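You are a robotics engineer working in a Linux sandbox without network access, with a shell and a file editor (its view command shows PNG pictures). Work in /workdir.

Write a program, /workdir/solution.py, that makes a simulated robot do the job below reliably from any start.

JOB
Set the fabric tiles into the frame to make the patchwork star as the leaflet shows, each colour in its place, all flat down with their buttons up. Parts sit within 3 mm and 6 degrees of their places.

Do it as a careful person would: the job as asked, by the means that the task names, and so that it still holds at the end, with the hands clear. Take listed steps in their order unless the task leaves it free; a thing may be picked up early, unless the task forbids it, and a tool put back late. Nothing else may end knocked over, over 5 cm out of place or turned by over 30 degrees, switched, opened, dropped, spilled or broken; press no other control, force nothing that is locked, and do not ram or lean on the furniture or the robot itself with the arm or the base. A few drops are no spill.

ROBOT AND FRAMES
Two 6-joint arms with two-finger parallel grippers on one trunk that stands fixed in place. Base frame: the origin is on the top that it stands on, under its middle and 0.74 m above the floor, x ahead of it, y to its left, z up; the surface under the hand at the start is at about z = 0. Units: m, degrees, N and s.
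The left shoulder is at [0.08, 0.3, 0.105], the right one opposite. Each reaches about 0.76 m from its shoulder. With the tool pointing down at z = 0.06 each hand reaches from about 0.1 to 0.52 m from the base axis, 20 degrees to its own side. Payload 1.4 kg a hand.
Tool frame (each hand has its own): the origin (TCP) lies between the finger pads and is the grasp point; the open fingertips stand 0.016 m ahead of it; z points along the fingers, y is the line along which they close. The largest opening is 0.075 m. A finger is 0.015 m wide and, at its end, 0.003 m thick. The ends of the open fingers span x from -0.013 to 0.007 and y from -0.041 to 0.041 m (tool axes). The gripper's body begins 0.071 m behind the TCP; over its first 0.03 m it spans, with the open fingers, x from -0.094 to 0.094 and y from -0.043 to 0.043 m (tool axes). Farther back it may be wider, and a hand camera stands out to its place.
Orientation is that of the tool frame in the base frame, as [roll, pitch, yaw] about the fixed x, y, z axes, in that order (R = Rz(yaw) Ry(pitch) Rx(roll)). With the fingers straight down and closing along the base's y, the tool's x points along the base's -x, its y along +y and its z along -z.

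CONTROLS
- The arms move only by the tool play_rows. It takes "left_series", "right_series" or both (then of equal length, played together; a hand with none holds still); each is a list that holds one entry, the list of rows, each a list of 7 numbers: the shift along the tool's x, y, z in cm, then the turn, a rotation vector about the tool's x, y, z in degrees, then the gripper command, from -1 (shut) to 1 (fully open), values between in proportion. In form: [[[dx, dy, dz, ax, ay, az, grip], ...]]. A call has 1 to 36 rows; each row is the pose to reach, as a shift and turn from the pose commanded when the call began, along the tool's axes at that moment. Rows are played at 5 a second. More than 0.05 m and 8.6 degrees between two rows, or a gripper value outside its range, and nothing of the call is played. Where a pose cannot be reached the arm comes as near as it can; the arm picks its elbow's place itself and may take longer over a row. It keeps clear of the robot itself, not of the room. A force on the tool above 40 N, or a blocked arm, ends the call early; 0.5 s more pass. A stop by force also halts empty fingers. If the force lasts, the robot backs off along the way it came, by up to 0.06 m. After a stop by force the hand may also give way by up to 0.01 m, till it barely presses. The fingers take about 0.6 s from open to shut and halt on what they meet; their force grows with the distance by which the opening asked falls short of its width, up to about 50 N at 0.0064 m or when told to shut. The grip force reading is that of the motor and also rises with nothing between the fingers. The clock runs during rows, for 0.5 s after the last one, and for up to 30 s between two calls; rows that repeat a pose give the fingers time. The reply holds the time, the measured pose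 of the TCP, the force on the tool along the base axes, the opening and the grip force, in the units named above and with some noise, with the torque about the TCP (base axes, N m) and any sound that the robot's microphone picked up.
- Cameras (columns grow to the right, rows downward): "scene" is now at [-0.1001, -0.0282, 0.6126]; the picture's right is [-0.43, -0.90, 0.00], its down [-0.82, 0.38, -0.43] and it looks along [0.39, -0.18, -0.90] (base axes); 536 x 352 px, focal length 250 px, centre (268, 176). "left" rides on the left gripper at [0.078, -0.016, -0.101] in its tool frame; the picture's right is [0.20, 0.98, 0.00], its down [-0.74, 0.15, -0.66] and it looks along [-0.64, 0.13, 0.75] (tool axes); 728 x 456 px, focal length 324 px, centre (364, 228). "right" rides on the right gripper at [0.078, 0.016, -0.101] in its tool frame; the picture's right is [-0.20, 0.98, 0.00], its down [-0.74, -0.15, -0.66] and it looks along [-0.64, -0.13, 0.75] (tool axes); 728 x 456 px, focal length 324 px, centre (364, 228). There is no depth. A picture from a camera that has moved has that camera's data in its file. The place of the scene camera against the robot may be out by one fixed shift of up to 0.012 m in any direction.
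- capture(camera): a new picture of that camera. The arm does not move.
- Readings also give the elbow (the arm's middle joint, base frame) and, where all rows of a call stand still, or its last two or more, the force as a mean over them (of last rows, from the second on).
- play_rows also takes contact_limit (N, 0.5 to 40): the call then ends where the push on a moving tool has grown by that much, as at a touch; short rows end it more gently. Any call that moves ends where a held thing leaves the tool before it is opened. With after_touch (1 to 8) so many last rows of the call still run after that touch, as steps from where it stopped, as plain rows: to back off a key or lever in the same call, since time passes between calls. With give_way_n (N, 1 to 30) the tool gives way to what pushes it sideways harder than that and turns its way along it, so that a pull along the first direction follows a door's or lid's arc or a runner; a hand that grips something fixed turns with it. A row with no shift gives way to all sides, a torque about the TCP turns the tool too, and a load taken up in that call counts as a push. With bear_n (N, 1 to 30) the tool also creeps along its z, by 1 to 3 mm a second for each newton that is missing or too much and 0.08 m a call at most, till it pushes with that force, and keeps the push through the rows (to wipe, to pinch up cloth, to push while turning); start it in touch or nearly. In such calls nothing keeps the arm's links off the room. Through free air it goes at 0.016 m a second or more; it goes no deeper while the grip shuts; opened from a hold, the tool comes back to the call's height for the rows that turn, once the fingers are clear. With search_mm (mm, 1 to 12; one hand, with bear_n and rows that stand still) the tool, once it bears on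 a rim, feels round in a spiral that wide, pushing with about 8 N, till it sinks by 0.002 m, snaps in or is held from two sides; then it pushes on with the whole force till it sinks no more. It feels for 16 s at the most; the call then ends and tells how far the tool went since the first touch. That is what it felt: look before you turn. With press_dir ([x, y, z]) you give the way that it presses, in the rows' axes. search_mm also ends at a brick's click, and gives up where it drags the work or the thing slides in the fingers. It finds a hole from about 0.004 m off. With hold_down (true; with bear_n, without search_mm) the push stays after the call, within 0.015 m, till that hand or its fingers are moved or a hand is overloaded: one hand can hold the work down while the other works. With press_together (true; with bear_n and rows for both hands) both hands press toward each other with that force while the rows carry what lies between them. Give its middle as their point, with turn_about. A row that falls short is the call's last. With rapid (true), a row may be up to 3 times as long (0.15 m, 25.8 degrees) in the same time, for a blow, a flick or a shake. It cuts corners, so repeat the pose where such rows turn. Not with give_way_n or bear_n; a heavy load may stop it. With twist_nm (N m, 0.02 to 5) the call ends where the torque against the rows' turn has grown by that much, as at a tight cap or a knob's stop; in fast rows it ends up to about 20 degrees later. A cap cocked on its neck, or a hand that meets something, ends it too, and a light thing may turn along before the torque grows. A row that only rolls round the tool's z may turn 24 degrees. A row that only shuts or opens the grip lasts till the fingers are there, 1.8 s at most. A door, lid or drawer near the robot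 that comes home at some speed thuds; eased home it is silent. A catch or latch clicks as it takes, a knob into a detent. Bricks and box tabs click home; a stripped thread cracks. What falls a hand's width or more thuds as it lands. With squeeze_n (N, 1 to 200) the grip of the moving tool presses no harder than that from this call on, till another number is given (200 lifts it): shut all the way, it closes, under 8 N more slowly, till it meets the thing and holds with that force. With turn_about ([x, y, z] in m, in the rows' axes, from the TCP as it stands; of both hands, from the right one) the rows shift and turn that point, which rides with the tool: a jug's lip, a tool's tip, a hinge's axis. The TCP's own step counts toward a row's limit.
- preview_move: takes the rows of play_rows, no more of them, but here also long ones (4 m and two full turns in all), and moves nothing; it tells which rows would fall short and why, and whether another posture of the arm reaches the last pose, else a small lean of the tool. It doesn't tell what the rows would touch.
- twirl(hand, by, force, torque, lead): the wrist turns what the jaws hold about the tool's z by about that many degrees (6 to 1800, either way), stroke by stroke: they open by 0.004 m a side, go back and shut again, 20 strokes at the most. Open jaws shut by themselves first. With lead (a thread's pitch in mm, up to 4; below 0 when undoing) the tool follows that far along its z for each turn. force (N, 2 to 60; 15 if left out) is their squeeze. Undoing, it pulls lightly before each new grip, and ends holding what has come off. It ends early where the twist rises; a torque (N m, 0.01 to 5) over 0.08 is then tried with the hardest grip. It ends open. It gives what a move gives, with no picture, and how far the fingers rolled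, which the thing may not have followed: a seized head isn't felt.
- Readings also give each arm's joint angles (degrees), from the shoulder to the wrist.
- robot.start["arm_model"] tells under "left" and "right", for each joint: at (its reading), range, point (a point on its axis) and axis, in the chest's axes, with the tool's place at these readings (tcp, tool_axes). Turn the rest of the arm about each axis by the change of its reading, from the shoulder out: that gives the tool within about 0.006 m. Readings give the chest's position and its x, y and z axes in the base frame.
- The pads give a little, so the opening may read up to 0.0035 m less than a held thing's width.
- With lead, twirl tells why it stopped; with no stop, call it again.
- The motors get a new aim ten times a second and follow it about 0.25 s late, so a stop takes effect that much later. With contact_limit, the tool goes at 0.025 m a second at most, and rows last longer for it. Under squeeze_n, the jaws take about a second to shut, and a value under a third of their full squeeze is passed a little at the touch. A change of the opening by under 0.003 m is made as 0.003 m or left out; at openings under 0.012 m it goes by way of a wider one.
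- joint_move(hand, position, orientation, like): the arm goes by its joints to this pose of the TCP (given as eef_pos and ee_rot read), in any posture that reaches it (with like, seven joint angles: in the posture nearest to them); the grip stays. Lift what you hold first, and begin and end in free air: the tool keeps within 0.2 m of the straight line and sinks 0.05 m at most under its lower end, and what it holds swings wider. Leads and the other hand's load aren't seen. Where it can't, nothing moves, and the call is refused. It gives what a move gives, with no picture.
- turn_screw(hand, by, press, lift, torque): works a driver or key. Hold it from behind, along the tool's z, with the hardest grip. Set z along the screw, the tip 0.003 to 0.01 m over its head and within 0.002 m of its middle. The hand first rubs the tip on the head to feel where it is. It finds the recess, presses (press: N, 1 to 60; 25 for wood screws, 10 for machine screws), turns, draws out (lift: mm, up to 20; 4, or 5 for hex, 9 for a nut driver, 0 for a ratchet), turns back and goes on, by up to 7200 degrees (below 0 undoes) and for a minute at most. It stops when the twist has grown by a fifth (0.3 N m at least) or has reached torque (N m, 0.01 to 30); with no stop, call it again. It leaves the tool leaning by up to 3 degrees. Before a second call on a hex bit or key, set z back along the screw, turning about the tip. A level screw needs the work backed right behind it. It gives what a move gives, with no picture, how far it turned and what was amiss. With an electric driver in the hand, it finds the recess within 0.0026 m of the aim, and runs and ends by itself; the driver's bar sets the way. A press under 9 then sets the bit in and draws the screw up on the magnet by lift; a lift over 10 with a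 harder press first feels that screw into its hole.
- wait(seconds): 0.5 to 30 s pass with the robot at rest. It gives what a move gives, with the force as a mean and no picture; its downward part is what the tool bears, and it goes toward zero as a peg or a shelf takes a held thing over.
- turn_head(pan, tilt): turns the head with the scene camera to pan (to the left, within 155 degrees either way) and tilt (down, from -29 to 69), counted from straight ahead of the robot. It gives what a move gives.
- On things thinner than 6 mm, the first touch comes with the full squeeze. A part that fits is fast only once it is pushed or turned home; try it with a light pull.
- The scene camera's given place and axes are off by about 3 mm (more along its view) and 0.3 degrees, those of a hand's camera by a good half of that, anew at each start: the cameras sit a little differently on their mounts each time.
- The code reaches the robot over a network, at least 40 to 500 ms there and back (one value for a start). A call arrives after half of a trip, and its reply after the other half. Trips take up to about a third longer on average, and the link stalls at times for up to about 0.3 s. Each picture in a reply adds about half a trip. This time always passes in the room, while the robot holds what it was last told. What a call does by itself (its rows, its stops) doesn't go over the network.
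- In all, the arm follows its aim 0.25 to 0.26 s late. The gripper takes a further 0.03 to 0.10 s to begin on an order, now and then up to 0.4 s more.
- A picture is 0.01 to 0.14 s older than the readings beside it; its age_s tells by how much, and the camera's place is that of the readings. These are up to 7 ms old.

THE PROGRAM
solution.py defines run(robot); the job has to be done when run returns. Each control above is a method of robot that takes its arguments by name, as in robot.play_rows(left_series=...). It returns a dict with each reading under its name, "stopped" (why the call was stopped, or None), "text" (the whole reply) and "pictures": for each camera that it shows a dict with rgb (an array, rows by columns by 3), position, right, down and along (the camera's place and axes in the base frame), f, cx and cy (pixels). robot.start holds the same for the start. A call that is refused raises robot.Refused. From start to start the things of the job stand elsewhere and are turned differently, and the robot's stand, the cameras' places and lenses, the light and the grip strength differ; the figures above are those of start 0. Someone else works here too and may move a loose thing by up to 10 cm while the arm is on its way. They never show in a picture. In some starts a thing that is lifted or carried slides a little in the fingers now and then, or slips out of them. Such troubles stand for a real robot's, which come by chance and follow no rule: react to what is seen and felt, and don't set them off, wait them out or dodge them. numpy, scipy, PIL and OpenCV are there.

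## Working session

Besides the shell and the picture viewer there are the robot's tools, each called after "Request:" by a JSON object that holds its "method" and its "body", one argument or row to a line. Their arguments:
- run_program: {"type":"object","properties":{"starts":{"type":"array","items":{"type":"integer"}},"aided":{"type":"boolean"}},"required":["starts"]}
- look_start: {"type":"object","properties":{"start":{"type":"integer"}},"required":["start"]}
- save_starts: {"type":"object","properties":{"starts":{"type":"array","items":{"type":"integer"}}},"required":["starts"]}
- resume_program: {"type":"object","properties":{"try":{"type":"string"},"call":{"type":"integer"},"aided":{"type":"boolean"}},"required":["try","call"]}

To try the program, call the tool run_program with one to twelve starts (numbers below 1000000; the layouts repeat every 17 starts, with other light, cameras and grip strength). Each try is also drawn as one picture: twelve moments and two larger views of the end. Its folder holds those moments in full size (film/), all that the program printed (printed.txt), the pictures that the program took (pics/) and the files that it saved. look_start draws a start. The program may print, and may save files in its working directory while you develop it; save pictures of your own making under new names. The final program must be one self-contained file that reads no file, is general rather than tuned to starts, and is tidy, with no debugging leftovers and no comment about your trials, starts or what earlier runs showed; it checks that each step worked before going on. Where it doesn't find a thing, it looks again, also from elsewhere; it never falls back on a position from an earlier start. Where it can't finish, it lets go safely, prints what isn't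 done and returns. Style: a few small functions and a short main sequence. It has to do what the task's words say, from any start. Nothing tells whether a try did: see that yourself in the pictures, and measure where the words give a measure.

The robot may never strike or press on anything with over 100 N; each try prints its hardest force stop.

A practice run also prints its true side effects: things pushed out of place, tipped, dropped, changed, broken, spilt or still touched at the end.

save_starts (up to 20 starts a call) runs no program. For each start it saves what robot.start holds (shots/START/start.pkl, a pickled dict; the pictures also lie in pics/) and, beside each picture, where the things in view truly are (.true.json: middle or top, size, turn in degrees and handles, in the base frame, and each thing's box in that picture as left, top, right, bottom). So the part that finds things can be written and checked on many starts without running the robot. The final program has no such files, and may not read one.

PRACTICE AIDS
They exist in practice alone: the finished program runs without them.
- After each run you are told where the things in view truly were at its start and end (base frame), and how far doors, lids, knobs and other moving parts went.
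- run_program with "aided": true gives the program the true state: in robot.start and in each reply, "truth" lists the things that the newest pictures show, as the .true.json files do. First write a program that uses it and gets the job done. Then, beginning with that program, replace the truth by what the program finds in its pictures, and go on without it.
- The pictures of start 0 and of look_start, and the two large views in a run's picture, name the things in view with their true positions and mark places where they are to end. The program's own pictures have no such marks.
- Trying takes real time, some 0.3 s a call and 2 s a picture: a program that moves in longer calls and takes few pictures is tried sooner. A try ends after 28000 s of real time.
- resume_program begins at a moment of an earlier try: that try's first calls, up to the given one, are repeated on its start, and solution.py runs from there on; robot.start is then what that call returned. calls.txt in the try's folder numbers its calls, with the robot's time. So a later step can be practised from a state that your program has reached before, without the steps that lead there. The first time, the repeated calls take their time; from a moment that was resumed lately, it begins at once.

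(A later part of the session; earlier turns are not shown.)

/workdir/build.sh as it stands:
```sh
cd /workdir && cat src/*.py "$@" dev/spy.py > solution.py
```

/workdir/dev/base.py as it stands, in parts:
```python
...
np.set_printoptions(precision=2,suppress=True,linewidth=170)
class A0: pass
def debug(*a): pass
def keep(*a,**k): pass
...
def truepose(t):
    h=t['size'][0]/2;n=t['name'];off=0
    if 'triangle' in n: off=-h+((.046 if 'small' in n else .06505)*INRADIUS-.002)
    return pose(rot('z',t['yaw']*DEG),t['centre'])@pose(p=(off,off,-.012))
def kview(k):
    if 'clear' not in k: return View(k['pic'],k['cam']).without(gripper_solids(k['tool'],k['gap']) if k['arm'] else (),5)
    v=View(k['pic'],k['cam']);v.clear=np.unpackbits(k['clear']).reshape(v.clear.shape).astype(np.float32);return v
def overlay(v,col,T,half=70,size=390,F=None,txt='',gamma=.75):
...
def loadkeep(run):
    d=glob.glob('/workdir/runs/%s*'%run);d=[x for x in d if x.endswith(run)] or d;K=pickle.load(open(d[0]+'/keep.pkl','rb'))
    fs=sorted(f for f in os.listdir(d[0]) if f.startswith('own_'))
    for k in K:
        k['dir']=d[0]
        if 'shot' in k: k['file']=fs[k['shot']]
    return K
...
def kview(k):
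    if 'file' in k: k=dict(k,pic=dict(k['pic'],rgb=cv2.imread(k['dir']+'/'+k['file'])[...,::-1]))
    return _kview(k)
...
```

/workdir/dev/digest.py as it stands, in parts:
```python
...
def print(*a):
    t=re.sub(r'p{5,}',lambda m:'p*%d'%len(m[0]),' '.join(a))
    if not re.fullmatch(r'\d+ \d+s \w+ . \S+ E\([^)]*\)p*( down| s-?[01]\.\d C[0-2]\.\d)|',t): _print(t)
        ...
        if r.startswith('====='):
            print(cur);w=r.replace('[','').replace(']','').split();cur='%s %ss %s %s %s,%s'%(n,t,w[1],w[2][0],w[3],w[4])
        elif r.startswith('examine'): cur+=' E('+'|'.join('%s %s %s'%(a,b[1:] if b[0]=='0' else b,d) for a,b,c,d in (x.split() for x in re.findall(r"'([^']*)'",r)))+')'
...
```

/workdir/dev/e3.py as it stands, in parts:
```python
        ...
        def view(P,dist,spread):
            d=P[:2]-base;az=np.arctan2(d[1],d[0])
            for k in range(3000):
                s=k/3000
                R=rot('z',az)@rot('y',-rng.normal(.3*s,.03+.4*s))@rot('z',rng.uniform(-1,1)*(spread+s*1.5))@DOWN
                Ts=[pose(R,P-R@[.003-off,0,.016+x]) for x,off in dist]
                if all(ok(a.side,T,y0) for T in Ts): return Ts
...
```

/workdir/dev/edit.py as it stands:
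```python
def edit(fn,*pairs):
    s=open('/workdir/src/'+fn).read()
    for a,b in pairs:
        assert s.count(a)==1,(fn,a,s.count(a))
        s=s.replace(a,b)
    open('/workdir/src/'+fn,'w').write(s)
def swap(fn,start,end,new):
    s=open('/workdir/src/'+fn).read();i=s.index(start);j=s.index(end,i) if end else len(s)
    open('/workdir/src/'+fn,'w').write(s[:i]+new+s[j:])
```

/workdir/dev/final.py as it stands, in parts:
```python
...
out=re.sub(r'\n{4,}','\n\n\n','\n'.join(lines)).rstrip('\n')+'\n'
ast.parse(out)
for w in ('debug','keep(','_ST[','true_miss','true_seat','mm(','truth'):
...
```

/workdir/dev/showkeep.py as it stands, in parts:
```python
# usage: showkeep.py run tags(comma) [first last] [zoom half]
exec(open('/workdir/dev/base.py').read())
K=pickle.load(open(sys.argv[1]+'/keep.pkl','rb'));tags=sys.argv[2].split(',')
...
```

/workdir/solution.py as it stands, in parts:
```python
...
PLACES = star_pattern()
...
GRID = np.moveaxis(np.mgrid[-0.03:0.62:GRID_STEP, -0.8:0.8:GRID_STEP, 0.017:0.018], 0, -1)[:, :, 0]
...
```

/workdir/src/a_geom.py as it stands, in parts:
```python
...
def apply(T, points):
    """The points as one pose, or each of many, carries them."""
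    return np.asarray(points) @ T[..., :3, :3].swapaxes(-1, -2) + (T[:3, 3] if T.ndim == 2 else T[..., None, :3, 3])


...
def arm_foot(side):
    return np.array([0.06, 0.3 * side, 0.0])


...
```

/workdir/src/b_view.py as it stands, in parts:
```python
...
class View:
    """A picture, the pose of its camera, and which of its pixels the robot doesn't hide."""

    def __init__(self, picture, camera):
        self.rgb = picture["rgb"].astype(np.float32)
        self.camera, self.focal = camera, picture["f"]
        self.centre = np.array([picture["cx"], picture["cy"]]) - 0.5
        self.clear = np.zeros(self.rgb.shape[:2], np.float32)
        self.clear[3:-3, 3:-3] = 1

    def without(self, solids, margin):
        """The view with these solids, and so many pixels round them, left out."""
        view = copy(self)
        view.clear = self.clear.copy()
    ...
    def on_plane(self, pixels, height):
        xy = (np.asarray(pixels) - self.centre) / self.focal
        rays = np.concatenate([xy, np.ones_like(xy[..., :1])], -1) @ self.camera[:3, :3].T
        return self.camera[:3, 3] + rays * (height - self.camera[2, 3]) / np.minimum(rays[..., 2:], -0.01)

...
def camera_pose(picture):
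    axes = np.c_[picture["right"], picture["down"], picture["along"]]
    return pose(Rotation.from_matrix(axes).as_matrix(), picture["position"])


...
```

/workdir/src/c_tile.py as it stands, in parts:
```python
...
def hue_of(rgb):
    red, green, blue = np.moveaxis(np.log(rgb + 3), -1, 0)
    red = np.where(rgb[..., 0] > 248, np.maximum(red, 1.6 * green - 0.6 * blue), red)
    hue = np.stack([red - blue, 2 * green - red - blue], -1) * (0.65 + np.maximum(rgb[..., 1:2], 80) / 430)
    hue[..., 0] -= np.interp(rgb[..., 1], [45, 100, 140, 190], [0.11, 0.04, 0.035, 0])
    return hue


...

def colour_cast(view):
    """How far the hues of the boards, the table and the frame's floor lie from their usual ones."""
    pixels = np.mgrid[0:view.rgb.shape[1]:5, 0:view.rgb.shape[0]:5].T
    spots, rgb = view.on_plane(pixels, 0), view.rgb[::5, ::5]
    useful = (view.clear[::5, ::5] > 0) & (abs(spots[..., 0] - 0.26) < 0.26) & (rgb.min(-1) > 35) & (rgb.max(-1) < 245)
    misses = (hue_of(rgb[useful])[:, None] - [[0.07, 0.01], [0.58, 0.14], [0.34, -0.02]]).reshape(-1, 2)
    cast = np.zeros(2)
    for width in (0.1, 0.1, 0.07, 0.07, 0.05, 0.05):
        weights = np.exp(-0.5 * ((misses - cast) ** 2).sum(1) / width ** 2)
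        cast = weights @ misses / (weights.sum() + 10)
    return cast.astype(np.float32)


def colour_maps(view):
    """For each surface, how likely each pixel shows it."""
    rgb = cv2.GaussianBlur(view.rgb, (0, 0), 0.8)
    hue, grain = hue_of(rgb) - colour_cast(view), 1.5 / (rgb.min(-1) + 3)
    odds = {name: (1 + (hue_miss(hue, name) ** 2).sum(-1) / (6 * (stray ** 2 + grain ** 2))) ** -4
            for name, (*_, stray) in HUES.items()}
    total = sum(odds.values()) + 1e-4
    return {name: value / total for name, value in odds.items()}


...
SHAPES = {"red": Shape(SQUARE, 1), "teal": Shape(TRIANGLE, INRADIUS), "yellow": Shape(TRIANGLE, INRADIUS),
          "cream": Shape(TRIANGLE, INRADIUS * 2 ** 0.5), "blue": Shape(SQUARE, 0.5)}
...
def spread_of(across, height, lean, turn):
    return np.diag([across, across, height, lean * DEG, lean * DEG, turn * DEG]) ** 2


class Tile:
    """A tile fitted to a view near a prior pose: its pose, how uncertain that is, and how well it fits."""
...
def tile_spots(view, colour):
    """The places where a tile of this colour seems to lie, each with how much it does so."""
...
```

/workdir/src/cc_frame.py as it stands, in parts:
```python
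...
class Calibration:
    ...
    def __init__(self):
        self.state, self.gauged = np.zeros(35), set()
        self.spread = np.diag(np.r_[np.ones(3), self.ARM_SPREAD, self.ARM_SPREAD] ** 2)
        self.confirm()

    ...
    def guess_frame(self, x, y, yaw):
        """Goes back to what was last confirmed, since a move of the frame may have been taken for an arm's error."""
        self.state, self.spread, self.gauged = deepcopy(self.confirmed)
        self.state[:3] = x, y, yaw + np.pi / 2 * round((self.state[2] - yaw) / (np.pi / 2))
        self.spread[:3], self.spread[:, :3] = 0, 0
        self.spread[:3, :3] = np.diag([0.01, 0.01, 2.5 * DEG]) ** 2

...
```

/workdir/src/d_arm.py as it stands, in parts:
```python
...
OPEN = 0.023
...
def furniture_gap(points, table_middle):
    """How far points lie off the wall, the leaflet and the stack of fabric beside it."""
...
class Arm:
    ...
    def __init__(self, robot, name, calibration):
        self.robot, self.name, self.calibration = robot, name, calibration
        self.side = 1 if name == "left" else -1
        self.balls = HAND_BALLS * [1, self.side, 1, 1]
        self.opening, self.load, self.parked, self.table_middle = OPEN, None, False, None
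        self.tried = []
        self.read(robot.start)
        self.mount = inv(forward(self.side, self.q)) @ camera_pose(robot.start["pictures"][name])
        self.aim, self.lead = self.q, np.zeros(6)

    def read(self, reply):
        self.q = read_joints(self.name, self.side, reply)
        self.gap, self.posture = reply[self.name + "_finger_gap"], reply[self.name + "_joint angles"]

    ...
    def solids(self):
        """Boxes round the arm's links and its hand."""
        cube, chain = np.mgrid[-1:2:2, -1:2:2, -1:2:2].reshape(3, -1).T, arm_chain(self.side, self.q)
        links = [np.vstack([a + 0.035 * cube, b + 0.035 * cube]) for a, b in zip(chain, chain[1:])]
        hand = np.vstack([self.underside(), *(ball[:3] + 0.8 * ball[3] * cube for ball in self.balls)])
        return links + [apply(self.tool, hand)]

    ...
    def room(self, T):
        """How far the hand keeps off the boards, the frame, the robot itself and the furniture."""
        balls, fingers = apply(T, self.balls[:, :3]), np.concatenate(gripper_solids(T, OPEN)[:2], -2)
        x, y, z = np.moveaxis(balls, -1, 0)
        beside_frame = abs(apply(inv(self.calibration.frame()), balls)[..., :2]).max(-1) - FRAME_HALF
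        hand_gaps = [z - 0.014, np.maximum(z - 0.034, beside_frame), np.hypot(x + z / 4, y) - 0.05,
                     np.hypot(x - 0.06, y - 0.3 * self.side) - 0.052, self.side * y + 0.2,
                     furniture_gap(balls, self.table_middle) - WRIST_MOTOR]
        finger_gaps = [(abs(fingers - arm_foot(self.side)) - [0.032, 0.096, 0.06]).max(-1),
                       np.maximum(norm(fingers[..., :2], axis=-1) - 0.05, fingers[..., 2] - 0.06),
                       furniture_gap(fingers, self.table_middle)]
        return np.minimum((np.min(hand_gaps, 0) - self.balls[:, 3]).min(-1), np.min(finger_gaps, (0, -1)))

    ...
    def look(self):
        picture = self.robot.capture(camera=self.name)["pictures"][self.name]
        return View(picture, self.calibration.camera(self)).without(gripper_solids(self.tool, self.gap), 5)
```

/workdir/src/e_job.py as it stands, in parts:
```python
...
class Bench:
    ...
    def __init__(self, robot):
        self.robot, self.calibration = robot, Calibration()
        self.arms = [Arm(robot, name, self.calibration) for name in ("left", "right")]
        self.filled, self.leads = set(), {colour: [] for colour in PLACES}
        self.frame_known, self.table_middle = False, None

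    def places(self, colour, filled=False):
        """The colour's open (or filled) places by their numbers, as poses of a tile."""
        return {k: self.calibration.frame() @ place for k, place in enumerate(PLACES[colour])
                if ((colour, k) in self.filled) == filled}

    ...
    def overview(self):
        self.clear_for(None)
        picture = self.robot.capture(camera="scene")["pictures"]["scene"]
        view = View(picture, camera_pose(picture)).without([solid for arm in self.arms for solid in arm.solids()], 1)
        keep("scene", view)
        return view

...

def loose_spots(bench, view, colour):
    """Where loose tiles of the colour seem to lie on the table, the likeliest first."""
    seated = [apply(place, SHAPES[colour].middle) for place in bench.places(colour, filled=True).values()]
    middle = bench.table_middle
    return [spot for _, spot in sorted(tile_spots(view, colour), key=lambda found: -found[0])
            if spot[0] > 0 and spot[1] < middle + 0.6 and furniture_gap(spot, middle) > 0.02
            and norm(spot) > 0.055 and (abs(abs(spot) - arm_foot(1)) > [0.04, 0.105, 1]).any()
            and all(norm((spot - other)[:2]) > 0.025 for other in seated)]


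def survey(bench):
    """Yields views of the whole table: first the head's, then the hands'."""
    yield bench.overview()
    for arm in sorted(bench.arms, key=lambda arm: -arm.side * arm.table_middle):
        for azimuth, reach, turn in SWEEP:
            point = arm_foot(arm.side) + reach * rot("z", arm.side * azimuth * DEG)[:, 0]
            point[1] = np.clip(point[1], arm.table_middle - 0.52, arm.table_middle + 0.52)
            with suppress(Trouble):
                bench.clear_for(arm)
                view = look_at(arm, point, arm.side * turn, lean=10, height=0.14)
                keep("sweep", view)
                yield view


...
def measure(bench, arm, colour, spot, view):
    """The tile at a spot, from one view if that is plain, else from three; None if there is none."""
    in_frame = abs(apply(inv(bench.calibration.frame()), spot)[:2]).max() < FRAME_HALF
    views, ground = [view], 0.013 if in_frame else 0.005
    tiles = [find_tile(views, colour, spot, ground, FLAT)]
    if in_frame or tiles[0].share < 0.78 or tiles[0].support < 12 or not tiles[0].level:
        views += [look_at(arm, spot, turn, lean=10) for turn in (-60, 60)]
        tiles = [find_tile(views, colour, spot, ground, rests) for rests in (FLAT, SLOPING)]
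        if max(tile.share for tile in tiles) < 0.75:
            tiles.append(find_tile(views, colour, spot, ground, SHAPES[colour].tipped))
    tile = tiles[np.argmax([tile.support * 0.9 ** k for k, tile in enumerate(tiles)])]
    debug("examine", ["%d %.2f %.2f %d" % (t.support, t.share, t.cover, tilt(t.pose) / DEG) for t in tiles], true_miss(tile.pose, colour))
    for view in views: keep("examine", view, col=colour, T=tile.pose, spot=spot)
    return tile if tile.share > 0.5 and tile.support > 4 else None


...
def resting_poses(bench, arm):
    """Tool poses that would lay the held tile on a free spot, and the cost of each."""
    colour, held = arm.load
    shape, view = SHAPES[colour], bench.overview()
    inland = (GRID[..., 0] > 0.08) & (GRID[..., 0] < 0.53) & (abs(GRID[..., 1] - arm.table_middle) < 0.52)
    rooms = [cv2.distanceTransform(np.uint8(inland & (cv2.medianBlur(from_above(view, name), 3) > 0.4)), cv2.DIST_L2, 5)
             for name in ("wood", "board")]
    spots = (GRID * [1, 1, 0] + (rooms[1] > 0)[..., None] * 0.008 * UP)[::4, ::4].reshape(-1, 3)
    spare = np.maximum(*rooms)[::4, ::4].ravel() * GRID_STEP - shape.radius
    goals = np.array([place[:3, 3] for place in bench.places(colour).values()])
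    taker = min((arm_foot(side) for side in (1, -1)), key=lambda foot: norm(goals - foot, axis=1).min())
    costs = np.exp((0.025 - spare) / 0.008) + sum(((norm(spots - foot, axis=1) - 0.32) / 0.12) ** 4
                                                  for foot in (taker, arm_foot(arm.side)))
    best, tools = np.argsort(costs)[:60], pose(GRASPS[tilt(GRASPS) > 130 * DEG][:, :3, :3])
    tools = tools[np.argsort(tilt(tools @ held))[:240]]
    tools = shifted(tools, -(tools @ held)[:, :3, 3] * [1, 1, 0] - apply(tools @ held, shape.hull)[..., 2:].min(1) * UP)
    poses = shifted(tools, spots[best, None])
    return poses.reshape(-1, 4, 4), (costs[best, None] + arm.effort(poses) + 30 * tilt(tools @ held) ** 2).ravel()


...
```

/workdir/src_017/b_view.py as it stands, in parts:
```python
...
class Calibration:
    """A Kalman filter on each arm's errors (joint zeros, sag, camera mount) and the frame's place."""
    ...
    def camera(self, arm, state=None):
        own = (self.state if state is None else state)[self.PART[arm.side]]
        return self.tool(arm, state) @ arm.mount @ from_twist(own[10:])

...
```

View /workdir/v/a.png

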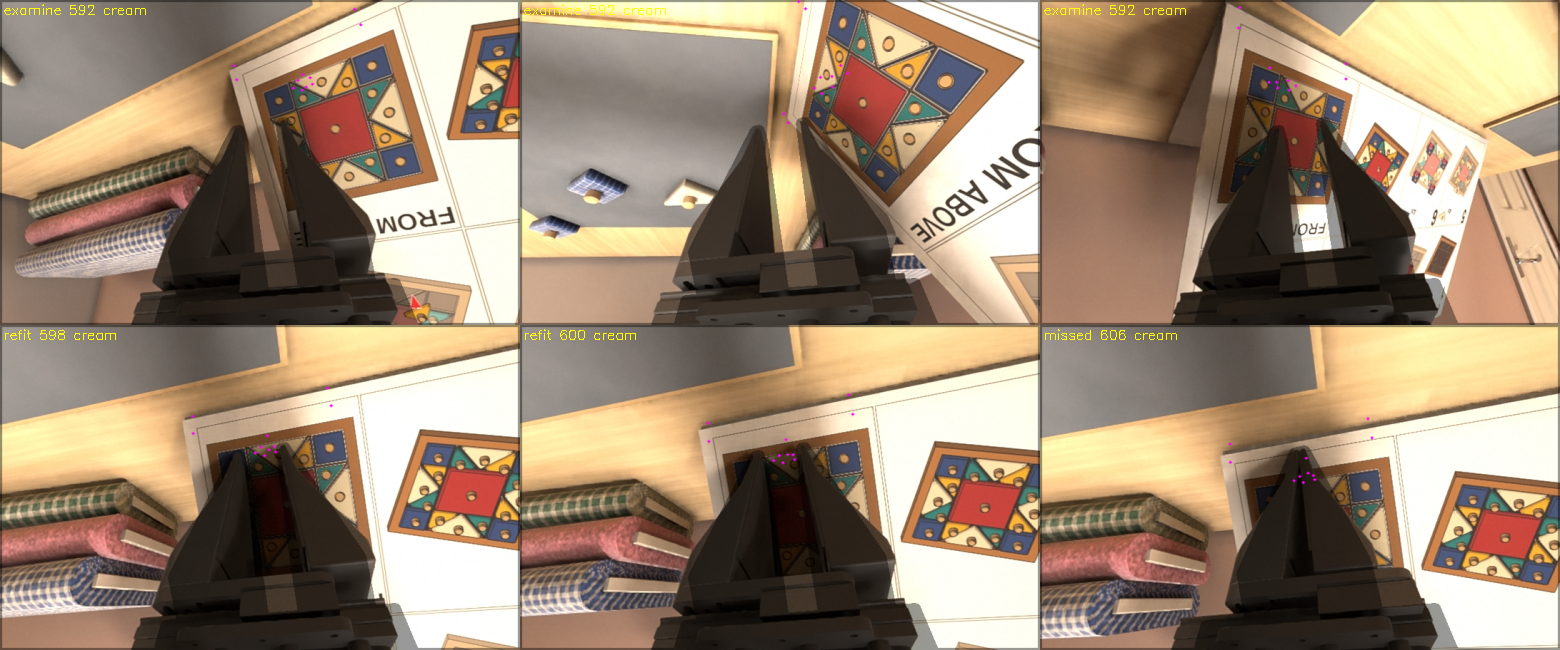

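```bash
cd /workdir && cat > /tmp/ed.py <<'EOF'
exec(open('/workdir/dev/edit.py').read())
edit('b_view.py',('''    """A picture, the pose of its camera, and which of its pixels the robot doesn't hide."""

    def __init__(self, picture, camera):
        self.rgb = picture["rgb"].astype(np.float32)
''','''    """A picture, the pose and colour balance of its camera, and which of its pixels the robot doesn't hide."""

    def __init__(self, picture, camera, balance):
        self.rgb, self.balance = picture["rgb"].astype(np.float32), balance
'''))
swap('c_tile.py','def colour_cast','def colour_maps','''class Balance:
    """A camera's colour cast: how far the hues of the boards, the table and the frame's floor lie from their usual ones."""

    BINS = np.arange(-0.3, 0.301, 0.005)

    def __init__(self):
        self.votes = np.zeros((len(self.BINS) - 1,) * 2)

    def cast(self, view):
        """The cast that best explains this view and all before it."""
        pixels = np.mgrid[0:view.rgb.shape[1]:5, 0:view.rgb.shape[0]:5].T
        spots, rgb = view.on_plane(pixels, 0), view.rgb[::5, ::5]
        useful = (view.clear[::5, ::5] > 0) & (abs(spots[..., 0] - 0.26) < 0.26) & (rgb.min(-1) > 35) & (rgb.max(-1) < 245)
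        misses = (hue_of(rgb[useful])[:, None] - [[0.07, 0.01], [0.58, 0.14], [0.34, -0.02]]).reshape(-1, 2)
        self.votes += np.histogram2d(*misses.T, self.BINS)[0]
        best = np.unravel_index(cv2.GaussianBlur(self.votes, (0, 0), 10, borderType=cv2.BORDER_CONSTANT).argmax(), self.votes.shape)
        return np.float32(self.BINS[list(best)] + 0.0025)


''')
edit('c_tile.py',("hue_of(rgb) - colour_cast(view)","hue_of(rgb) - view.balance.cast(view)"))
edit('d_arm.py',("        self.tried = []\n","        self.tried, self.balance = [], Balance()\n"),
 ("        return View(picture, self.calibration.camera(self)).without(","        return View(picture, self.calibration.camera(self), self.balance).without("))
edit('e_job.py',("self.robot, self.calibration = robot, Calibration()","self.robot, self.calibration, self.balance = robot, Calibration(), Balance()"),
 ("        view = View(picture, camera_pose(picture)).without([solid for arm in self.arms for solid in arm.solids()], 1)\n",
  "        solids = [solid for arm in self.arms for solid in arm.solids()]\n        view = View(picture, camera_pose(picture), self.balance).without(solids, 1)\n"))
s=open('/workdir/dev/base.py').read()
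s=s.replace("    v=View(k['pic'],k['cam']);v.clear","    v=View(k['pic'],k['cam'],_BAL.setdefault((k.get('dir'),k.get('file','')[8:]),Balance()));v.clear").replace("class A0: pass","class A0: pass\n_BAL={}")
open('/workdir/dev/base.py','w').write(s)
EOF
python3 /tmp/ed.py; cat > dev/cast.py <<'EOF'
exec(open('/workdir/dev/base.py').read())
s=open('/workdir/src_023/c_tile.py').read();exec(s[s.index('def colour_cast'):s.index('def colour_maps')])
class Old: cast=staticmethod(colour_cast)
for run in sys.argv[1:]:
    K=loadkeep(run);done=set();R={};Q=[]
    for k in K:
        if k['shot'] in done: continue
        done.add(k['shot']);v=kview(k);R.setdefault(k['file'][8:-4],[]).append((v.balance.cast(v),colour_cast(v)))
        if k.get('col')=='cream' and k['tag'] in('refit','shut','over','check'):
            w=copy(v);w.balance=Old
            Q.append([(t.share,t.cover) for t in (Tile(x,'cream',k['T'],spread_of(.001,.0005,1,2)) for x in (v,w))])
    for cam,r in R.items():
        r=np.array(r);print(run,cam,'old median',np.median(r[:,1],0)*100,'new first',r[0,0]*100,'last',r[-1,0]*100,'range',np.ptp(r[:,0],axis=0)*100)
    Q=np.array(Q);print('  cream share,cover new/old mean',Q.mean(0).ravel(),'p10',np.percentile(Q,10,0).ravel())
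EOF
OMP_NUM_THREADS=1 timeout 550 python3 dev/cast.py 024_start47 024_start48 024_start49 024_start50; grep -c unwiggled runs/0{18,19,20,21,23,24}_*/debug.txt | awk -F: '{s+=$2} END {print s, NR}'; cat > /tmp/c0.py <<'EOF'
exec(open('/workdir/dev/base.py').read())
s=open('/workdir/src_023/c_tile.py').read();exec(s[s.index('def colour_cast'):s.index('def colour_maps')])
for i in range(20):
    st=pickle.load(open('/workdir/shots/%d/start.pkl'%i,'rb'));o=''
    for cam,p in st['pictures'].items():
        v=View(p,camera_pose(p),Balance());o+=' %s %s %s'%(cam,(v.balance.cast(v)*100).round(),(colour_cast(v)*100).round())
    print(i,o)
EOF
python3 /tmp/c0.py
```

```text
024_start47 scene old median [-10.73   0.08] new first [-11.25  -0.25] last [-11.25  -0.25] range [0. 0.]
024_start47 right old median [-15.65   3.91] new first [-15.75   3.25] last [-16.25   3.75] range [0.5 1. ]
024_start47 left old median [-6.95  1.28] new first [-7.25  0.75] last [-7.25  1.25] range [0.5 0.5]
  cream share,cover new/old mean [0.8  0.47 0.8  0.45] p10 [0.69 0.23 0.72 0.24]
024_start48 scene old median [-11.94   2.17] new first [-11.75   1.75] last [-12.25   2.25] range [0.5 0.5]
024_start48 right old median [-1.64  0.26] new first [-1.75 -0.25] last [-1.75  0.25] range [1.  0.5]
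024_start48 left old median [-5.07  1.14] new first [-5.25  0.25] last [-4.75  1.25] range [1. 1.]
  cream share,cover new/old mean [0.83 0.48 0.83 0.48] p10 [0.72 0.38 0.73 0.39]
024_start49 scene old median [-2.5   1.57] new first [-1.75  1.75] last [-2.25  1.75] range [0.5 0. ]
024_start49 right old median [ 0.5  -1.74] new first [ 1.75 -1.75] last [ 0.25 -1.75] range [1.5 0. ]
024_start49 left old median [-5.05 -0.53] new first [-5.25  0.75] last [-4.75 -0.25] range [1. 1.]
  cream share,cover new/old mean [0.83 0.41 0.83 0.4 ] p10 [0.68 0.15 0.69 0.13]
024_start50 scene old median [-10.84  -1.87] new first [-11.75  -2.25] last [-11.25  -2.25] range [0.5 0. ]
024_start50 left old median [-14.18   0.1 ] new first [-13.75  -0.25] last [-14.25   0.25] range [1.  0.5]
024_start50 right old median [-8.04 -1.47] new first [-6.75 -1.75] last [-8.25 -1.25] range [1.5 0.5]
  cream share,cover new/old mean [0.83 0.54 0.83 0.54] p10 [0.69 0.34 0.7  0.35]
23 32
0  scene [-7.  1.] [-7.  1.] right [-1. -0.] [-1. -0.] left [-6.  2.] [-6.  2.]
1  scene [-14.  -1.] [-12.  -1.] right [-13.   2.] [-13.   2.] left [-10.   2.] [-10.   2.]
2  scene [-2.  6.] [-2.  6.] right [-7.  5.] [-7.  5.] left [-2.  5.] [-1.  5.]
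3  scene [-9.  1.] [-8.  1.] right [-5.  1.] [-5.  1.] left [-5.  3.] [-5.  3.]
4  scene [-9. -0.] [-8. -0.] right [-4.  2.] [-4.  2.] left [2. 2.] [2. 2.]
5  scene [ 0. -1.] [ 0. -1.] right [-2. -1.] [-2. -0.] left [-10.   1.] [-10.   1.]
6  scene [-11.  -3.] [-10.  -3.] right [-10.  -3.] [-10.  -3.] left [-6. -2.] [-6. -2.]
7  scene [-8. -0.] [-8. -0.] right [-8. -1.] [-8. -1.] left [-8. -1.] [-8. -2.]
8  scene [-11.   3.] [-10.   3.] right [-10.   3.] [-10.   3.] left [-5.  1.] [-5.  1.]
9  scene [2. 4.] [2. 4.] right [-0.  4.] [-0.  4.] left [-9.  6.] [-9.  6.]
10  scene [-1. -4.] [-1. -4.] right [-6. -1.] [-6. -1.] left [-12.  -2.] [-11.  -2.]
11  scene [-12.   1.] [-11.   1.] right [-13.   5.] [-13.   5.] left [-2. -2.] [-2. -2.]
12  scene [-10.  -2.] [-9. -1.] right [-3.  0.] [-3.  0.] left [3. 0.] [4. 1.]
13  scene [1. 2.] [2. 2.] right [1. 2.] [1. 2.] left [-3.  4.] [-3.  4.]
14  scene [-9.  4.] [-8.  4.] right [-7.  2.] [-7.  2.] left [-9. -0.] [-9. -0.]
15  scene [-7.  2.] [-6.  2.] right [-4.  1.] [-4.  1.] left [-1. -4.] [-1. -4.]
16  scene [-10.   1.] [-10.   1.] right [-1.  1.] [-1.  1.] left [-1.  5.] [-0.  5.]
17  scene [-7.  1.] [-6.  0.] right [-1. -2.] [-1. -2.] left [-7.  1.] [-7.  1.]
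18  scene [-5.  4.] [-5.  4.] right [2. 0.] [2. 0.] left [-2.  2.] [-2.  2.]
19  scene [-11.  -1.] [-11.  -1.] right [-14.  -3.] [-14.  -3.] left [-5. -2.] [-5. -2.]
```

```bash
cd /workdir && cat > /tmp/ed.py <<'EOF'
exec(open('/workdir/dev/edit.py').read())
swap('e_job.py','def loose_spots','def survey','''def on_table(bench, spot):
    """Whether a tile can lie there: not in the leaflet with its pictures of tiles, the other furniture or the robot."""
    return (spot[0] > 0 and spot[1] < bench.table_middle + 0.6 and furniture_gap(spot, bench.table_middle) > 0.012
            and norm(spot) > 0.055 and (abs(abs(spot) - arm_foot(1)) > [0.04, 0.105, 1]).any())


def loose_spots(bench, view, colour):
    """Where loose tiles of the colour seem to lie on the table, the likeliest first."""
    seated = [apply(place, SHAPES[colour].middle) for place in bench.places(colour, filled=True).values()]
    return [spot for _, spot in sorted(tile_spots(view, colour), key=lambda found: -found[0])
            if on_table(bench, spot) and all(norm((spot - other)[:2]) > 0.025 for other in seated)]


''')
edit('e_job.py',("    return tile if tile.share > 0.5 and tile.support > 4 else None","    return tile if tile.share > 0.53 and tile.support > 4 and on_table(bench, apply(tile.pose, tile.shape.middle)) else None"))
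EOF
python3 /tmp/ed.py; cat > /tmp/t.py <<'EOF'
exec(open('/workdir/dev/base.py').read())
import json
# how close true tiles come to the limits, and the false fit's gap
rows=[]
for i in range(17):
    ts={}
    for f in glob.glob('/workdir/shots/%d/**/*.true.json'%i,recursive=True)+glob.glob('/workdir/pics/*start%d_*.true.json'%i):
        j=json.load(open(f));j=j if isinstance(j,list) else j.get('things',j)
        for t in j: ts[tuple(t['centre'])]=t
    fy=[t['centre'][1] for t in ts.values() if 'frame' in t['name']]
    for t in ts.values():
        if 'tile' in t['name'] and fy:
            col='red' if 'large sq' in t['name'] else 'cream' if 'large tri' in t['name'] else 'blue' if 'small sq' in t['name'] else 'teal'
            p=apply(truepose(t),SHAPES[col].middle)
            rows.append((float(furniture_gap(p,fy[0])),(abs(abs(p)-arm_foot(1))-[.04,.105,1]).max(),norm(p)-.055,p[0],i,col,p.round(3)))
for c in range(4): print([(round(float(r[c]),3),*r[4:]) for r in sorted(rows,key=lambda r:r[c])[:4]])
for k in loadkeep('024_start49'):
    if k['tag']=='examine' and k['n']==592: print(apply(k['T'],SHAPES['cream'].middle),furniture_gap(apply(k['T'],SHAPES['cream'].middle),-.21),k['spot']);break
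EOF
python3 /tmp/t.py
```

```text
[(0.049, 1, 'cream', array([ 0.49, -0.01,  0.01])), (0.049, 4, 'cream', array([ 0.49, -0.2 ,  0.01])), (0.054, 11, 'cream', array([ 0.53, -0.49,  0.01])), (0.057, 14, 'cream', array([ 0.48, -0.42,  0.01]))]
[(0.033, 0, 'teal', array([0.12, 0.16, 0.01])), (0.04, 5, 'teal', array([ 0.07, -0.15,  0.01])), (0.042, 13, 'teal', array([0.13, 0.15, 0.01])), (0.046, 16, 'blue', array([0.15, 0.41, 0.01]))]
[(0.049, 15, 'teal', array([0.04, 0.1 , 0.01])), (0.05, 14, 'teal', array([ 0.1 , -0.02,  0.01])), (0.058, 6, 'teal', array([ 0.09, -0.07,  0.01])), (0.059, 11, 'teal', array([0.11, 0.04, 0.01]))]
[(0.02, 16, 'teal', array([ 0.02, -0.12,  0.01])), (0.038, 15, 'teal', array([0.04, 0.1 , 0.01])), (0.048, 1, 'teal', array([ 0.05, -0.13,  0.01])), (0.054, 0, 'teal', array([ 0.05, -0.53,  0.01]))]
[ 0.53 -0.38  0.01] 0.00802550182789935 [ 0.52 -0.37  0.02]
```

```bash
cd /workdir && cat > /tmp/ed.py <<'EOF'
exec(open('/workdir/dev/edit.py').read())
edit('e_job.py',("(spot[0] > 0 and spot[1] < bench.table_middle + 0.6 and furniture_gap(spot, bench.table_middle) > 0.012","(spot[0] > -0.02 and spot[1] < bench.table_middle + 0.6 and furniture_gap(spot, bench.table_middle) > 0.02"))
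edit('c_tile.py',("        best = np.unravel_index(cv2.GaussianBlur(self.votes, (0, 0), 10, borderType=cv2.BORDER_CONSTANT).argmax(), self.votes.shape)\n        return np.float32(self.BINS[list(best)] + 0.0025)\n",
"        votes = cv2.GaussianBlur(self.votes, (0, 0), 10, borderType=cv2.BORDER_CONSTANT)\n        return np.float32(self.BINS[np.argwhere(votes == votes.max())[0]] + 0.0025)\n"))
EOF
python3 /tmp/ed.py
python3 dev/final.py; python3 -m pyflakes solution.py 2>&1 | head; awk 'length>127 {print FILENAME": "FNR": "length}' solution.py; grep -n "^# -----" solution.py; sed -n '/^# ---.* the workbench/,$p' solution.py | head -135
```

```text
1502 lines, longest 127
python3.13: No module named pyflakes
20:# ---------------------------------------------------------------- poses
69:# ---------------------------------------------------------------- the arms' geometry
136:# ---------------------------------------------------------------- pictures
229:# ---------------------------------------------------------------- colours
282:# ---------------------------------------------------------------- tiles
370:# ---------------------------------------------------------------- seeing a tile
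521:# ---------------------------------------------------------------- seeing the table
558:# ---------------------------------------------------------------- seeing the frame
653:# ---------------------------------------------------------------- calibration
741:# ---------------------------------------------------------------- moving an arm
1001:# ---------------------------------------------------------------- the workbench
1096:# ---------------------------------------------------------------- planning
1157:# ---------------------------------------------------------------- finding tiles
1230:# ---------------------------------------------------------------- picking tiles up
1319:# ---------------------------------------------------------------- putting tiles down
1378:# ---------------------------------------------------------------- checking
1424:# ---------------------------------------------------------------- the job
# ---------------------------------------------------------------- the workbench

class Bench:
    """The arms and what is known of the table: the frame, its filled places, and where loose tiles were seen."""

    def __init__(self, robot):
        self.robot, self.calibration, self.balance = robot, Calibration(), Balance()
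        self.arms = [Arm(robot, name, self.calibration) for name in ("left", "right")]
        self.filled, self.leads = set(), {colour: [] for colour in PLACES}
        self.frame_known, self.table_middle = False, None

    def places(self, colour, filled=False):
        """The colour's open (or filled) places by their numbers, as poses of a tile."""
        return {k: self.calibration.frame() @ place for k, place in enumerate(PLACES[colour])
                if ((colour, k) in self.filled) == filled}

    def clear_for(self, arm):
        for other in self.arms:
            if other is not arm:
                other.park()

    def overview(self):
        self.clear_for(None)
        picture = self.robot.capture(camera="scene")["pictures"]["scene"]
        solids = [solid for arm in self.arms for solid in arm.solids()]
        view = View(picture, camera_pose(picture), self.balance).without(solids, 1)
        return view

    def see_frame(self, arm, view):
        """Learns from the frame in a hand's view, and gives its pose as it stands in that view."""
        seen = self.calibration.update(arm, view, self.filled)
        if seen is None:
            self.frame_known = False
            raise Trouble("the frame isn't where it was")
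        return view.camera @ seen


def gauge_fingers(bench, arm):
    """Once per arm: rests the fingertips in an empty square cell, to learn how far from the camera a held tile hangs."""
    cells = [PLACES[colour][k] for colour in ("red", "blue") for k in bench.places(colour)]
    if arm.side in bench.calibration.gauged or not cells:
        return
    stands = shifted(np.array(cells)[:, None] @ GRASPS, -THICKNESS * UP).reshape(-1, 4, 4)
    poses = bench.calibration.frame() @ stands
    costs = arm.effort(poses) + 20 * norm(stands[:, :2, 3], axis=1)
    above = shifted(stands[arm.choose(poses, costs, lambda T: -UP)], HOVER * UP)

    def wanted():
        bench.see_frame(arm, arm.look())
        return bench.calibration.frame() @ above

    arm.touch(arm.align(bench.calibration.frame() @ above, -UP, wanted, 0.0025), -UP, HOVER + 0.002)
    arm.grip(OPEN)
    view = arm.look()
    bench.calibration.touched(arm, inv(view.camera) @ bench.see_frame(arm, view), FINGERTIP)


def study_frame(bench, arm, count):
    """Measures the frame, and the arm's errors, with the hand's camera from so many sides."""
    bench.clear_for(arm)
    for turn, lean in ((0, 0), (-80, 0), (0, 20), (80, 0), (30, -15))[:count]:
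        view = look_at(arm, bench.calibration.frame()[:3, 3], turn, lean, height=0.1, slant=36)
        bench.see_frame(arm, view)


def measure_frame(bench, x, y, yaw):
    """Measures the frame near this place with both arms. The nearer one looks first and last: it mustn't move meanwhile."""
    bench.robot.turn_head(pan=float(np.arctan2(y, 0.4) / DEG), tilt=58)
    bench.calibration.guess_frame(x, y, yaw)
    near, far = sorted(bench.arms, key=lambda arm: -arm.side * y)
    near.table_middle = far.table_middle = y if bench.table_middle is None else bench.table_middle
    study_frame(bench, near, 5)
    bench.table_middle = near.table_middle
    with suppress(Trouble):
        study_frame(bench, far, 5)
        gauge_fingers(bench, far)
    study_frame(bench, near, 1)
    bench.frame_known = True
    with suppress(Trouble):
        gauge_fingers(bench, near)
    bench.calibration.confirm()


def find_frame(bench):
    """Looks for the frame from the head, unless its place is known."""
    if bench.frame_known:
        return
    for pan in (0, -25, 25):
        bench.robot.turn_head(pan=pan, tilt=58)
        for spot in islice(frame_spots(bench.overview()), 2):
            with suppress(Trouble):
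                return measure_frame(bench, *spot)
    raise Trouble("the frame wasn't found")


# ---------------------------------------------------------------- planning

PINCH = np.array([-0.002, 0.0, 0.011])
FINGERTIP = np.array([[0.005, 0, 0.018], [-0.003, 0, 0.018], [-0.014, 0, 0.003], [0.003, 0, -0.006]])
HOVER = 0.017
STANDOFF = 0.0035


def grasp(turn, lean):
    """The tool's pose, in a tile's axes, when it holds the button with its fingertips on the fabric."""
    R = rot("z", turn) @ rot("y", -lean) @ FINGERS_DOWN
    height = THICKNESS - (R[..., 2, :] @ (FINGERTIP - PINCH).T).min(-1)
    return pose(R, height[..., None] * UP - R @ PINCH)


GRASPS = grasp(*np.mgrid[0:360:15, -85:111:5].reshape(2, -1) * DEG)


def viewpoints(arm, point, turn, lean, height, slant):
    """Tool poses that see a point so many degrees off the tool's axis, ahead of the fingers,
    and how far each is from having it in the middle with the wanted turn and lean."""
    way = point - arm_foot(arm.side)
    wish = grasp(np.arctan2(way[1], way[0]) + turn * DEG, lean * DEG)
    turns, leans, aside = np.mgrid[0:360:15, -20:41:10, -0.9:1:0.3].reshape(3, -1)
    R = grasp(turns * DEG, leans * DEG)[:, :3, :3]
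    eyes, sights = R @ arm.mount[:3, 3], R @ [-np.tan(slant * DEG), 0, 1] + aside[:, None] * R[:, :, 1]
    distances = (height + eyes[:, 2] - point[2]) / np.maximum(-sights[:, 2], 0.1)
    poses = pose(R, point - distances[:, None] * sights - eyes)
    costs = norm(R - wish[:3, :3], axis=(1, 2)) ** 2 + 3 * aside ** 2 + 0.02 * arm.joints_for(poses)[:, 5] ** 2
    return poses, np.where(in_range(arm.joints_for(poses)) & (arm.room(poses) > 0.02), costs, np.inf)


def look_at(arm, point, turn=0, lean=0, height=0.08, slant=18):
    poses, costs = viewpoints(arm, point, turn, lean, height, slant)
    arm.opening = OPEN
    arm.travel(poses[arm.choose(poses, costs)])
    return arm.look()


def seats(bench, colour):
```

```bash
cd /workdir && cat > /tmp/ed.py <<'EOF'
exec(open('/workdir/dev/edit.py').read())
edit('cc_frame.py',("        self.state, self.gauged = np.zeros(35), set()\n","        self.state, self.gauged, self.guesses, self.table_middle = np.zeros(35), set(), [], None\n"),
('''        """Goes back to what was last confirmed, since a move of the frame may have been taken for an arm's error."""
''','''        """Goes back to what was last confirmed, since a move of the frame may have been taken for an arm's error.
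        Where the frame stood before any move marks the table's middle."""
        self.guesses.append(y)
        self.table_middle = next(first for first in self.guesses if abs(first - y) < 0.13)
'''))
edit('d_arm.py',("        self.opening, self.load, self.parked, self.table_middle = OPEN, None, False, None\n        self.tried, self.balance = [], Balance()\n","        self.opening, self.load, self.parked, self.tried, self.balance = OPEN, None, False, [], Balance()\n"),
("furniture_gap(balls, self.table_middle)","furniture_gap(balls, self.calibration.table_middle)"),
("furniture_gap(fingers, self.table_middle)","furniture_gap(fingers, self.calibration.table_middle)"))
edit('e_job.py',("        self.filled, self.leads = set(), {colour: [] for colour in PLACES}\n        self.frame_known, self.table_middle = False, None\n","        self.frame_known, self.filled, self.leads = False, set(), {colour: [] for colour in PLACES}\n"),
("    near.table_middle = far.table_middle = y if bench.table_middle is None else bench.table_middle\n",""),
("    bench.table_middle = near.table_middle\n",""),
("    return (spot[0] > -0.02 and spot[1] < bench.table_middle + 0.6 and furniture_gap(spot, bench.table_middle) > 0.02\n","    middle = bench.calibration.table_middle\n    return (spot[0] > -0.02 and spot[1] < middle + 0.6 and furniture_gap(spot, middle) > 0.02\n"),
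("    yield bench.overview()\n    for arm in sorted(bench.arms, key=lambda arm: -arm.side * arm.table_middle):","    yield bench.overview()\n    middle = bench.calibration.table_middle\n    for arm in sorted(bench.arms, key=lambda arm: -arm.side * middle):"),
("arm.table_middle - 0.52, arm.table_middle + 0.52","middle - 0.52, middle + 0.52"),
("abs(GRID[..., 1] - arm.table_middle)","abs(GRID[..., 1] - bench.calibration.table_middle)"))
s=open('/workdir/dev/final.py').read()
s=s.replace("ast.parse(out)","out=re.sub(r'view = (.*)\\n +return view\\n',r'return \\1\\n',out)\nout=re.sub(r'view = (.*)\\n +yield view\\n',r'yield \\1\\n',out)\nast.parse(out)")
open('/workdir/dev/final.py','w').write(s)
EOF
python3 /tmp/ed.py; python3 dev/final.py; grep -n "table_middle" solution.py | cut -c1-140; python3 - <<'EOF'
import ast,re,collections
s=open('/workdir/solution.py').read();t=ast.parse(s)
words=collections.Counter(re.findall(r'\w+',s))
names={n.name for n in ast.walk(t) if isinstance(n,(ast.FunctionDef,ast.ClassDef))}|{n.id for n in ast.walk(t) if isinstance(n,ast.Name)}|{n.attr for n in ast.walk(t) if isinstance(n,ast.Attribute) and isinstance(n.ctx,ast.Store)}|{a.asname or a.name for n in ast.walk(t) if isinstance(n,(ast.Import,ast.ImportFrom)) for a in n.names}
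print('once:',[n for n in names if words[n]<2])
for f in ast.walk(t):
    if isinstance(f,ast.FunctionDef):
        st={n.id for n in ast.walk(f) if isinstance(n,ast.Name) and isinstance(n.ctx,ast.Store)}|{a.arg for a in f.args.args}
        ld={n.id for n in ast.walk(f) if isinstance(n,ast.Name) and isinstance(n.ctx,ast.Load)}
        if st-ld-{'_','self'}: print(f.name,st-ld-{'_','self'})
EOF
sed -n '/^# ---.* checking/,$p' solution.py | head -50; cat dev/mock.py | head -30
```

```text
1501 lines, longest 127
665:        self.state, self.gauged, self.guesses, self.table_middle = np.zeros(35), set(), [], None
676:        self.table_middle = next(first for first in self.guesses if abs(first - y) < 0.13)
771:def furniture_gap(points, table_middle):
773:    if table_middle is None:
775:    x, y, z = np.moveaxis(points - [0, table_middle, 0], -1, 0)
831:                     furniture_gap(balls, self.calibration.table_middle) - WRIST_MOTOR]
834:                       furniture_gap(fingers, self.calibration.table_middle)]
1164:    middle = bench.calibration.table_middle
1179:    middle = bench.calibration.table_middle
1351:    inland = (GRID[..., 0] > 0.08) & (GRID[..., 0] < 0.53) & (abs(GRID[..., 1] - bench.calibration.table_middle) < 0.52)
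once: ['Exception', 'print', 'bool', 'dict', 'float', 'super']
score {'step'}
# ---------------------------------------------------------------- checking

def look_round(bench, arm, spot, turns, **aim):
    """Views of a spot from several sides, each with the frame's pose in it."""
    views = (look_at(arm, spot, turn, **aim) for turn in turns)
    return [(view, bench.see_frame(arm, view)) for view in views]


def lies_flat(sights, colour, k):
    """Whether the tile is down in its place, which only views from two sides can tell; None unless two show it."""
    T, spread, shown = PLACES[colour][k], spread_of(0.003, 0.003, 5, 5), 0
    for view, frame in sights:
        tile = Tile(view, colour, frame @ T, spread)
        T, spread = inv(frame) @ tile.pose, tile.spread + spread_of(0.0003, 0.0003, 0.3, 0.3)
        shown += tile.seen and tile.share > 0.45
    return tile.lies_at(frame @ PLACES[colour][k]) if shown > 1 else None


def check_place(bench, arm, colour, k):
    """Looks whether the tile lies flat in its place. If not, opens the place again and gives where to look."""
    spot, roll = apply(bench.places(colour, filled=True)[k], SHAPES[colour].middle), arm.q[5] / DEG
    sights = look_round(bench, arm, spot, (roll, roll - np.copysign(130, roll)), lean=10)
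    good = lies_flat(sights, colour, k)
    if good is None:
        view, place = sights[-1][0], sights[-1][1] @ PLACES[colour][k]
        floor = sample(view.colours["floor"], view.project(apply(place, SHAPES[colour].top * [0.7, 0.7, 0.5]))[None])
        tile = measure(bench, arm, colour, spot, view)
        good = tile.lies_at(place) if tile else floor.mean() < 0.5
    if good:
        return None
    bench.filled.remove((colour, k))
    return spot


def inspect(bench):
    """Looks the whole frame over, and takes a closer look at every tile that doesn't plainly lie in its place."""
    middle = bench.calibration.frame()[:3, 3]
    arm = min(bench.arms, key=lambda arm: norm(middle - arm_foot(arm.side)))
    bench.clear_for(arm)
    sights = look_round(bench, arm, middle, (-100, 0, 100), lean=5, height=0.13, slant=27)
    for colour, k in sorted(bench.filled):
        if not lies_flat(sights, colour, k):
            spot = check_place(bench, arm, colour, k)
            bench.leads[colour] += [] if spot is None else [spot]


# ---------------------------------------------------------------- the job

def advance(bench, arm, colour, spot):
    """Moves the tile at a spot one stage toward its place. Gives where it lies then, or None when that is all."""
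exec(open('/workdir/dev/base.py').read())
import json
class R:
    class Refused(Exception): pass
    def preview_move(s,**k): return dict(text='')
def mock(s):
    th={}
    for f in glob.glob(f'/workdir/shots/{s}/pics/*.true.json'):
        for t in json.load(open(f))['things']: th[tuple(t['centre'])]=t
    fr=[t for t in th.values() if 'frame' in t['name']][0]
    r=R();r.start=pickle.load(open(f'/workdir/shots/{s}/start.pkl','rb'));b=Bench(r);b.calibration.guess_frame(*fr['centre'][:2],fr['yaw']*DEG)
    for a in b.arms: a.table_middle=fr['centre'][1];a.gap=OPEN
    return b,list(th.values())
```

```bash
cd /workdir && cp solution.py final_025.py && sh build.sh && rm -rf src_025 && cp -r src src_025
```

```text
(no output)
```

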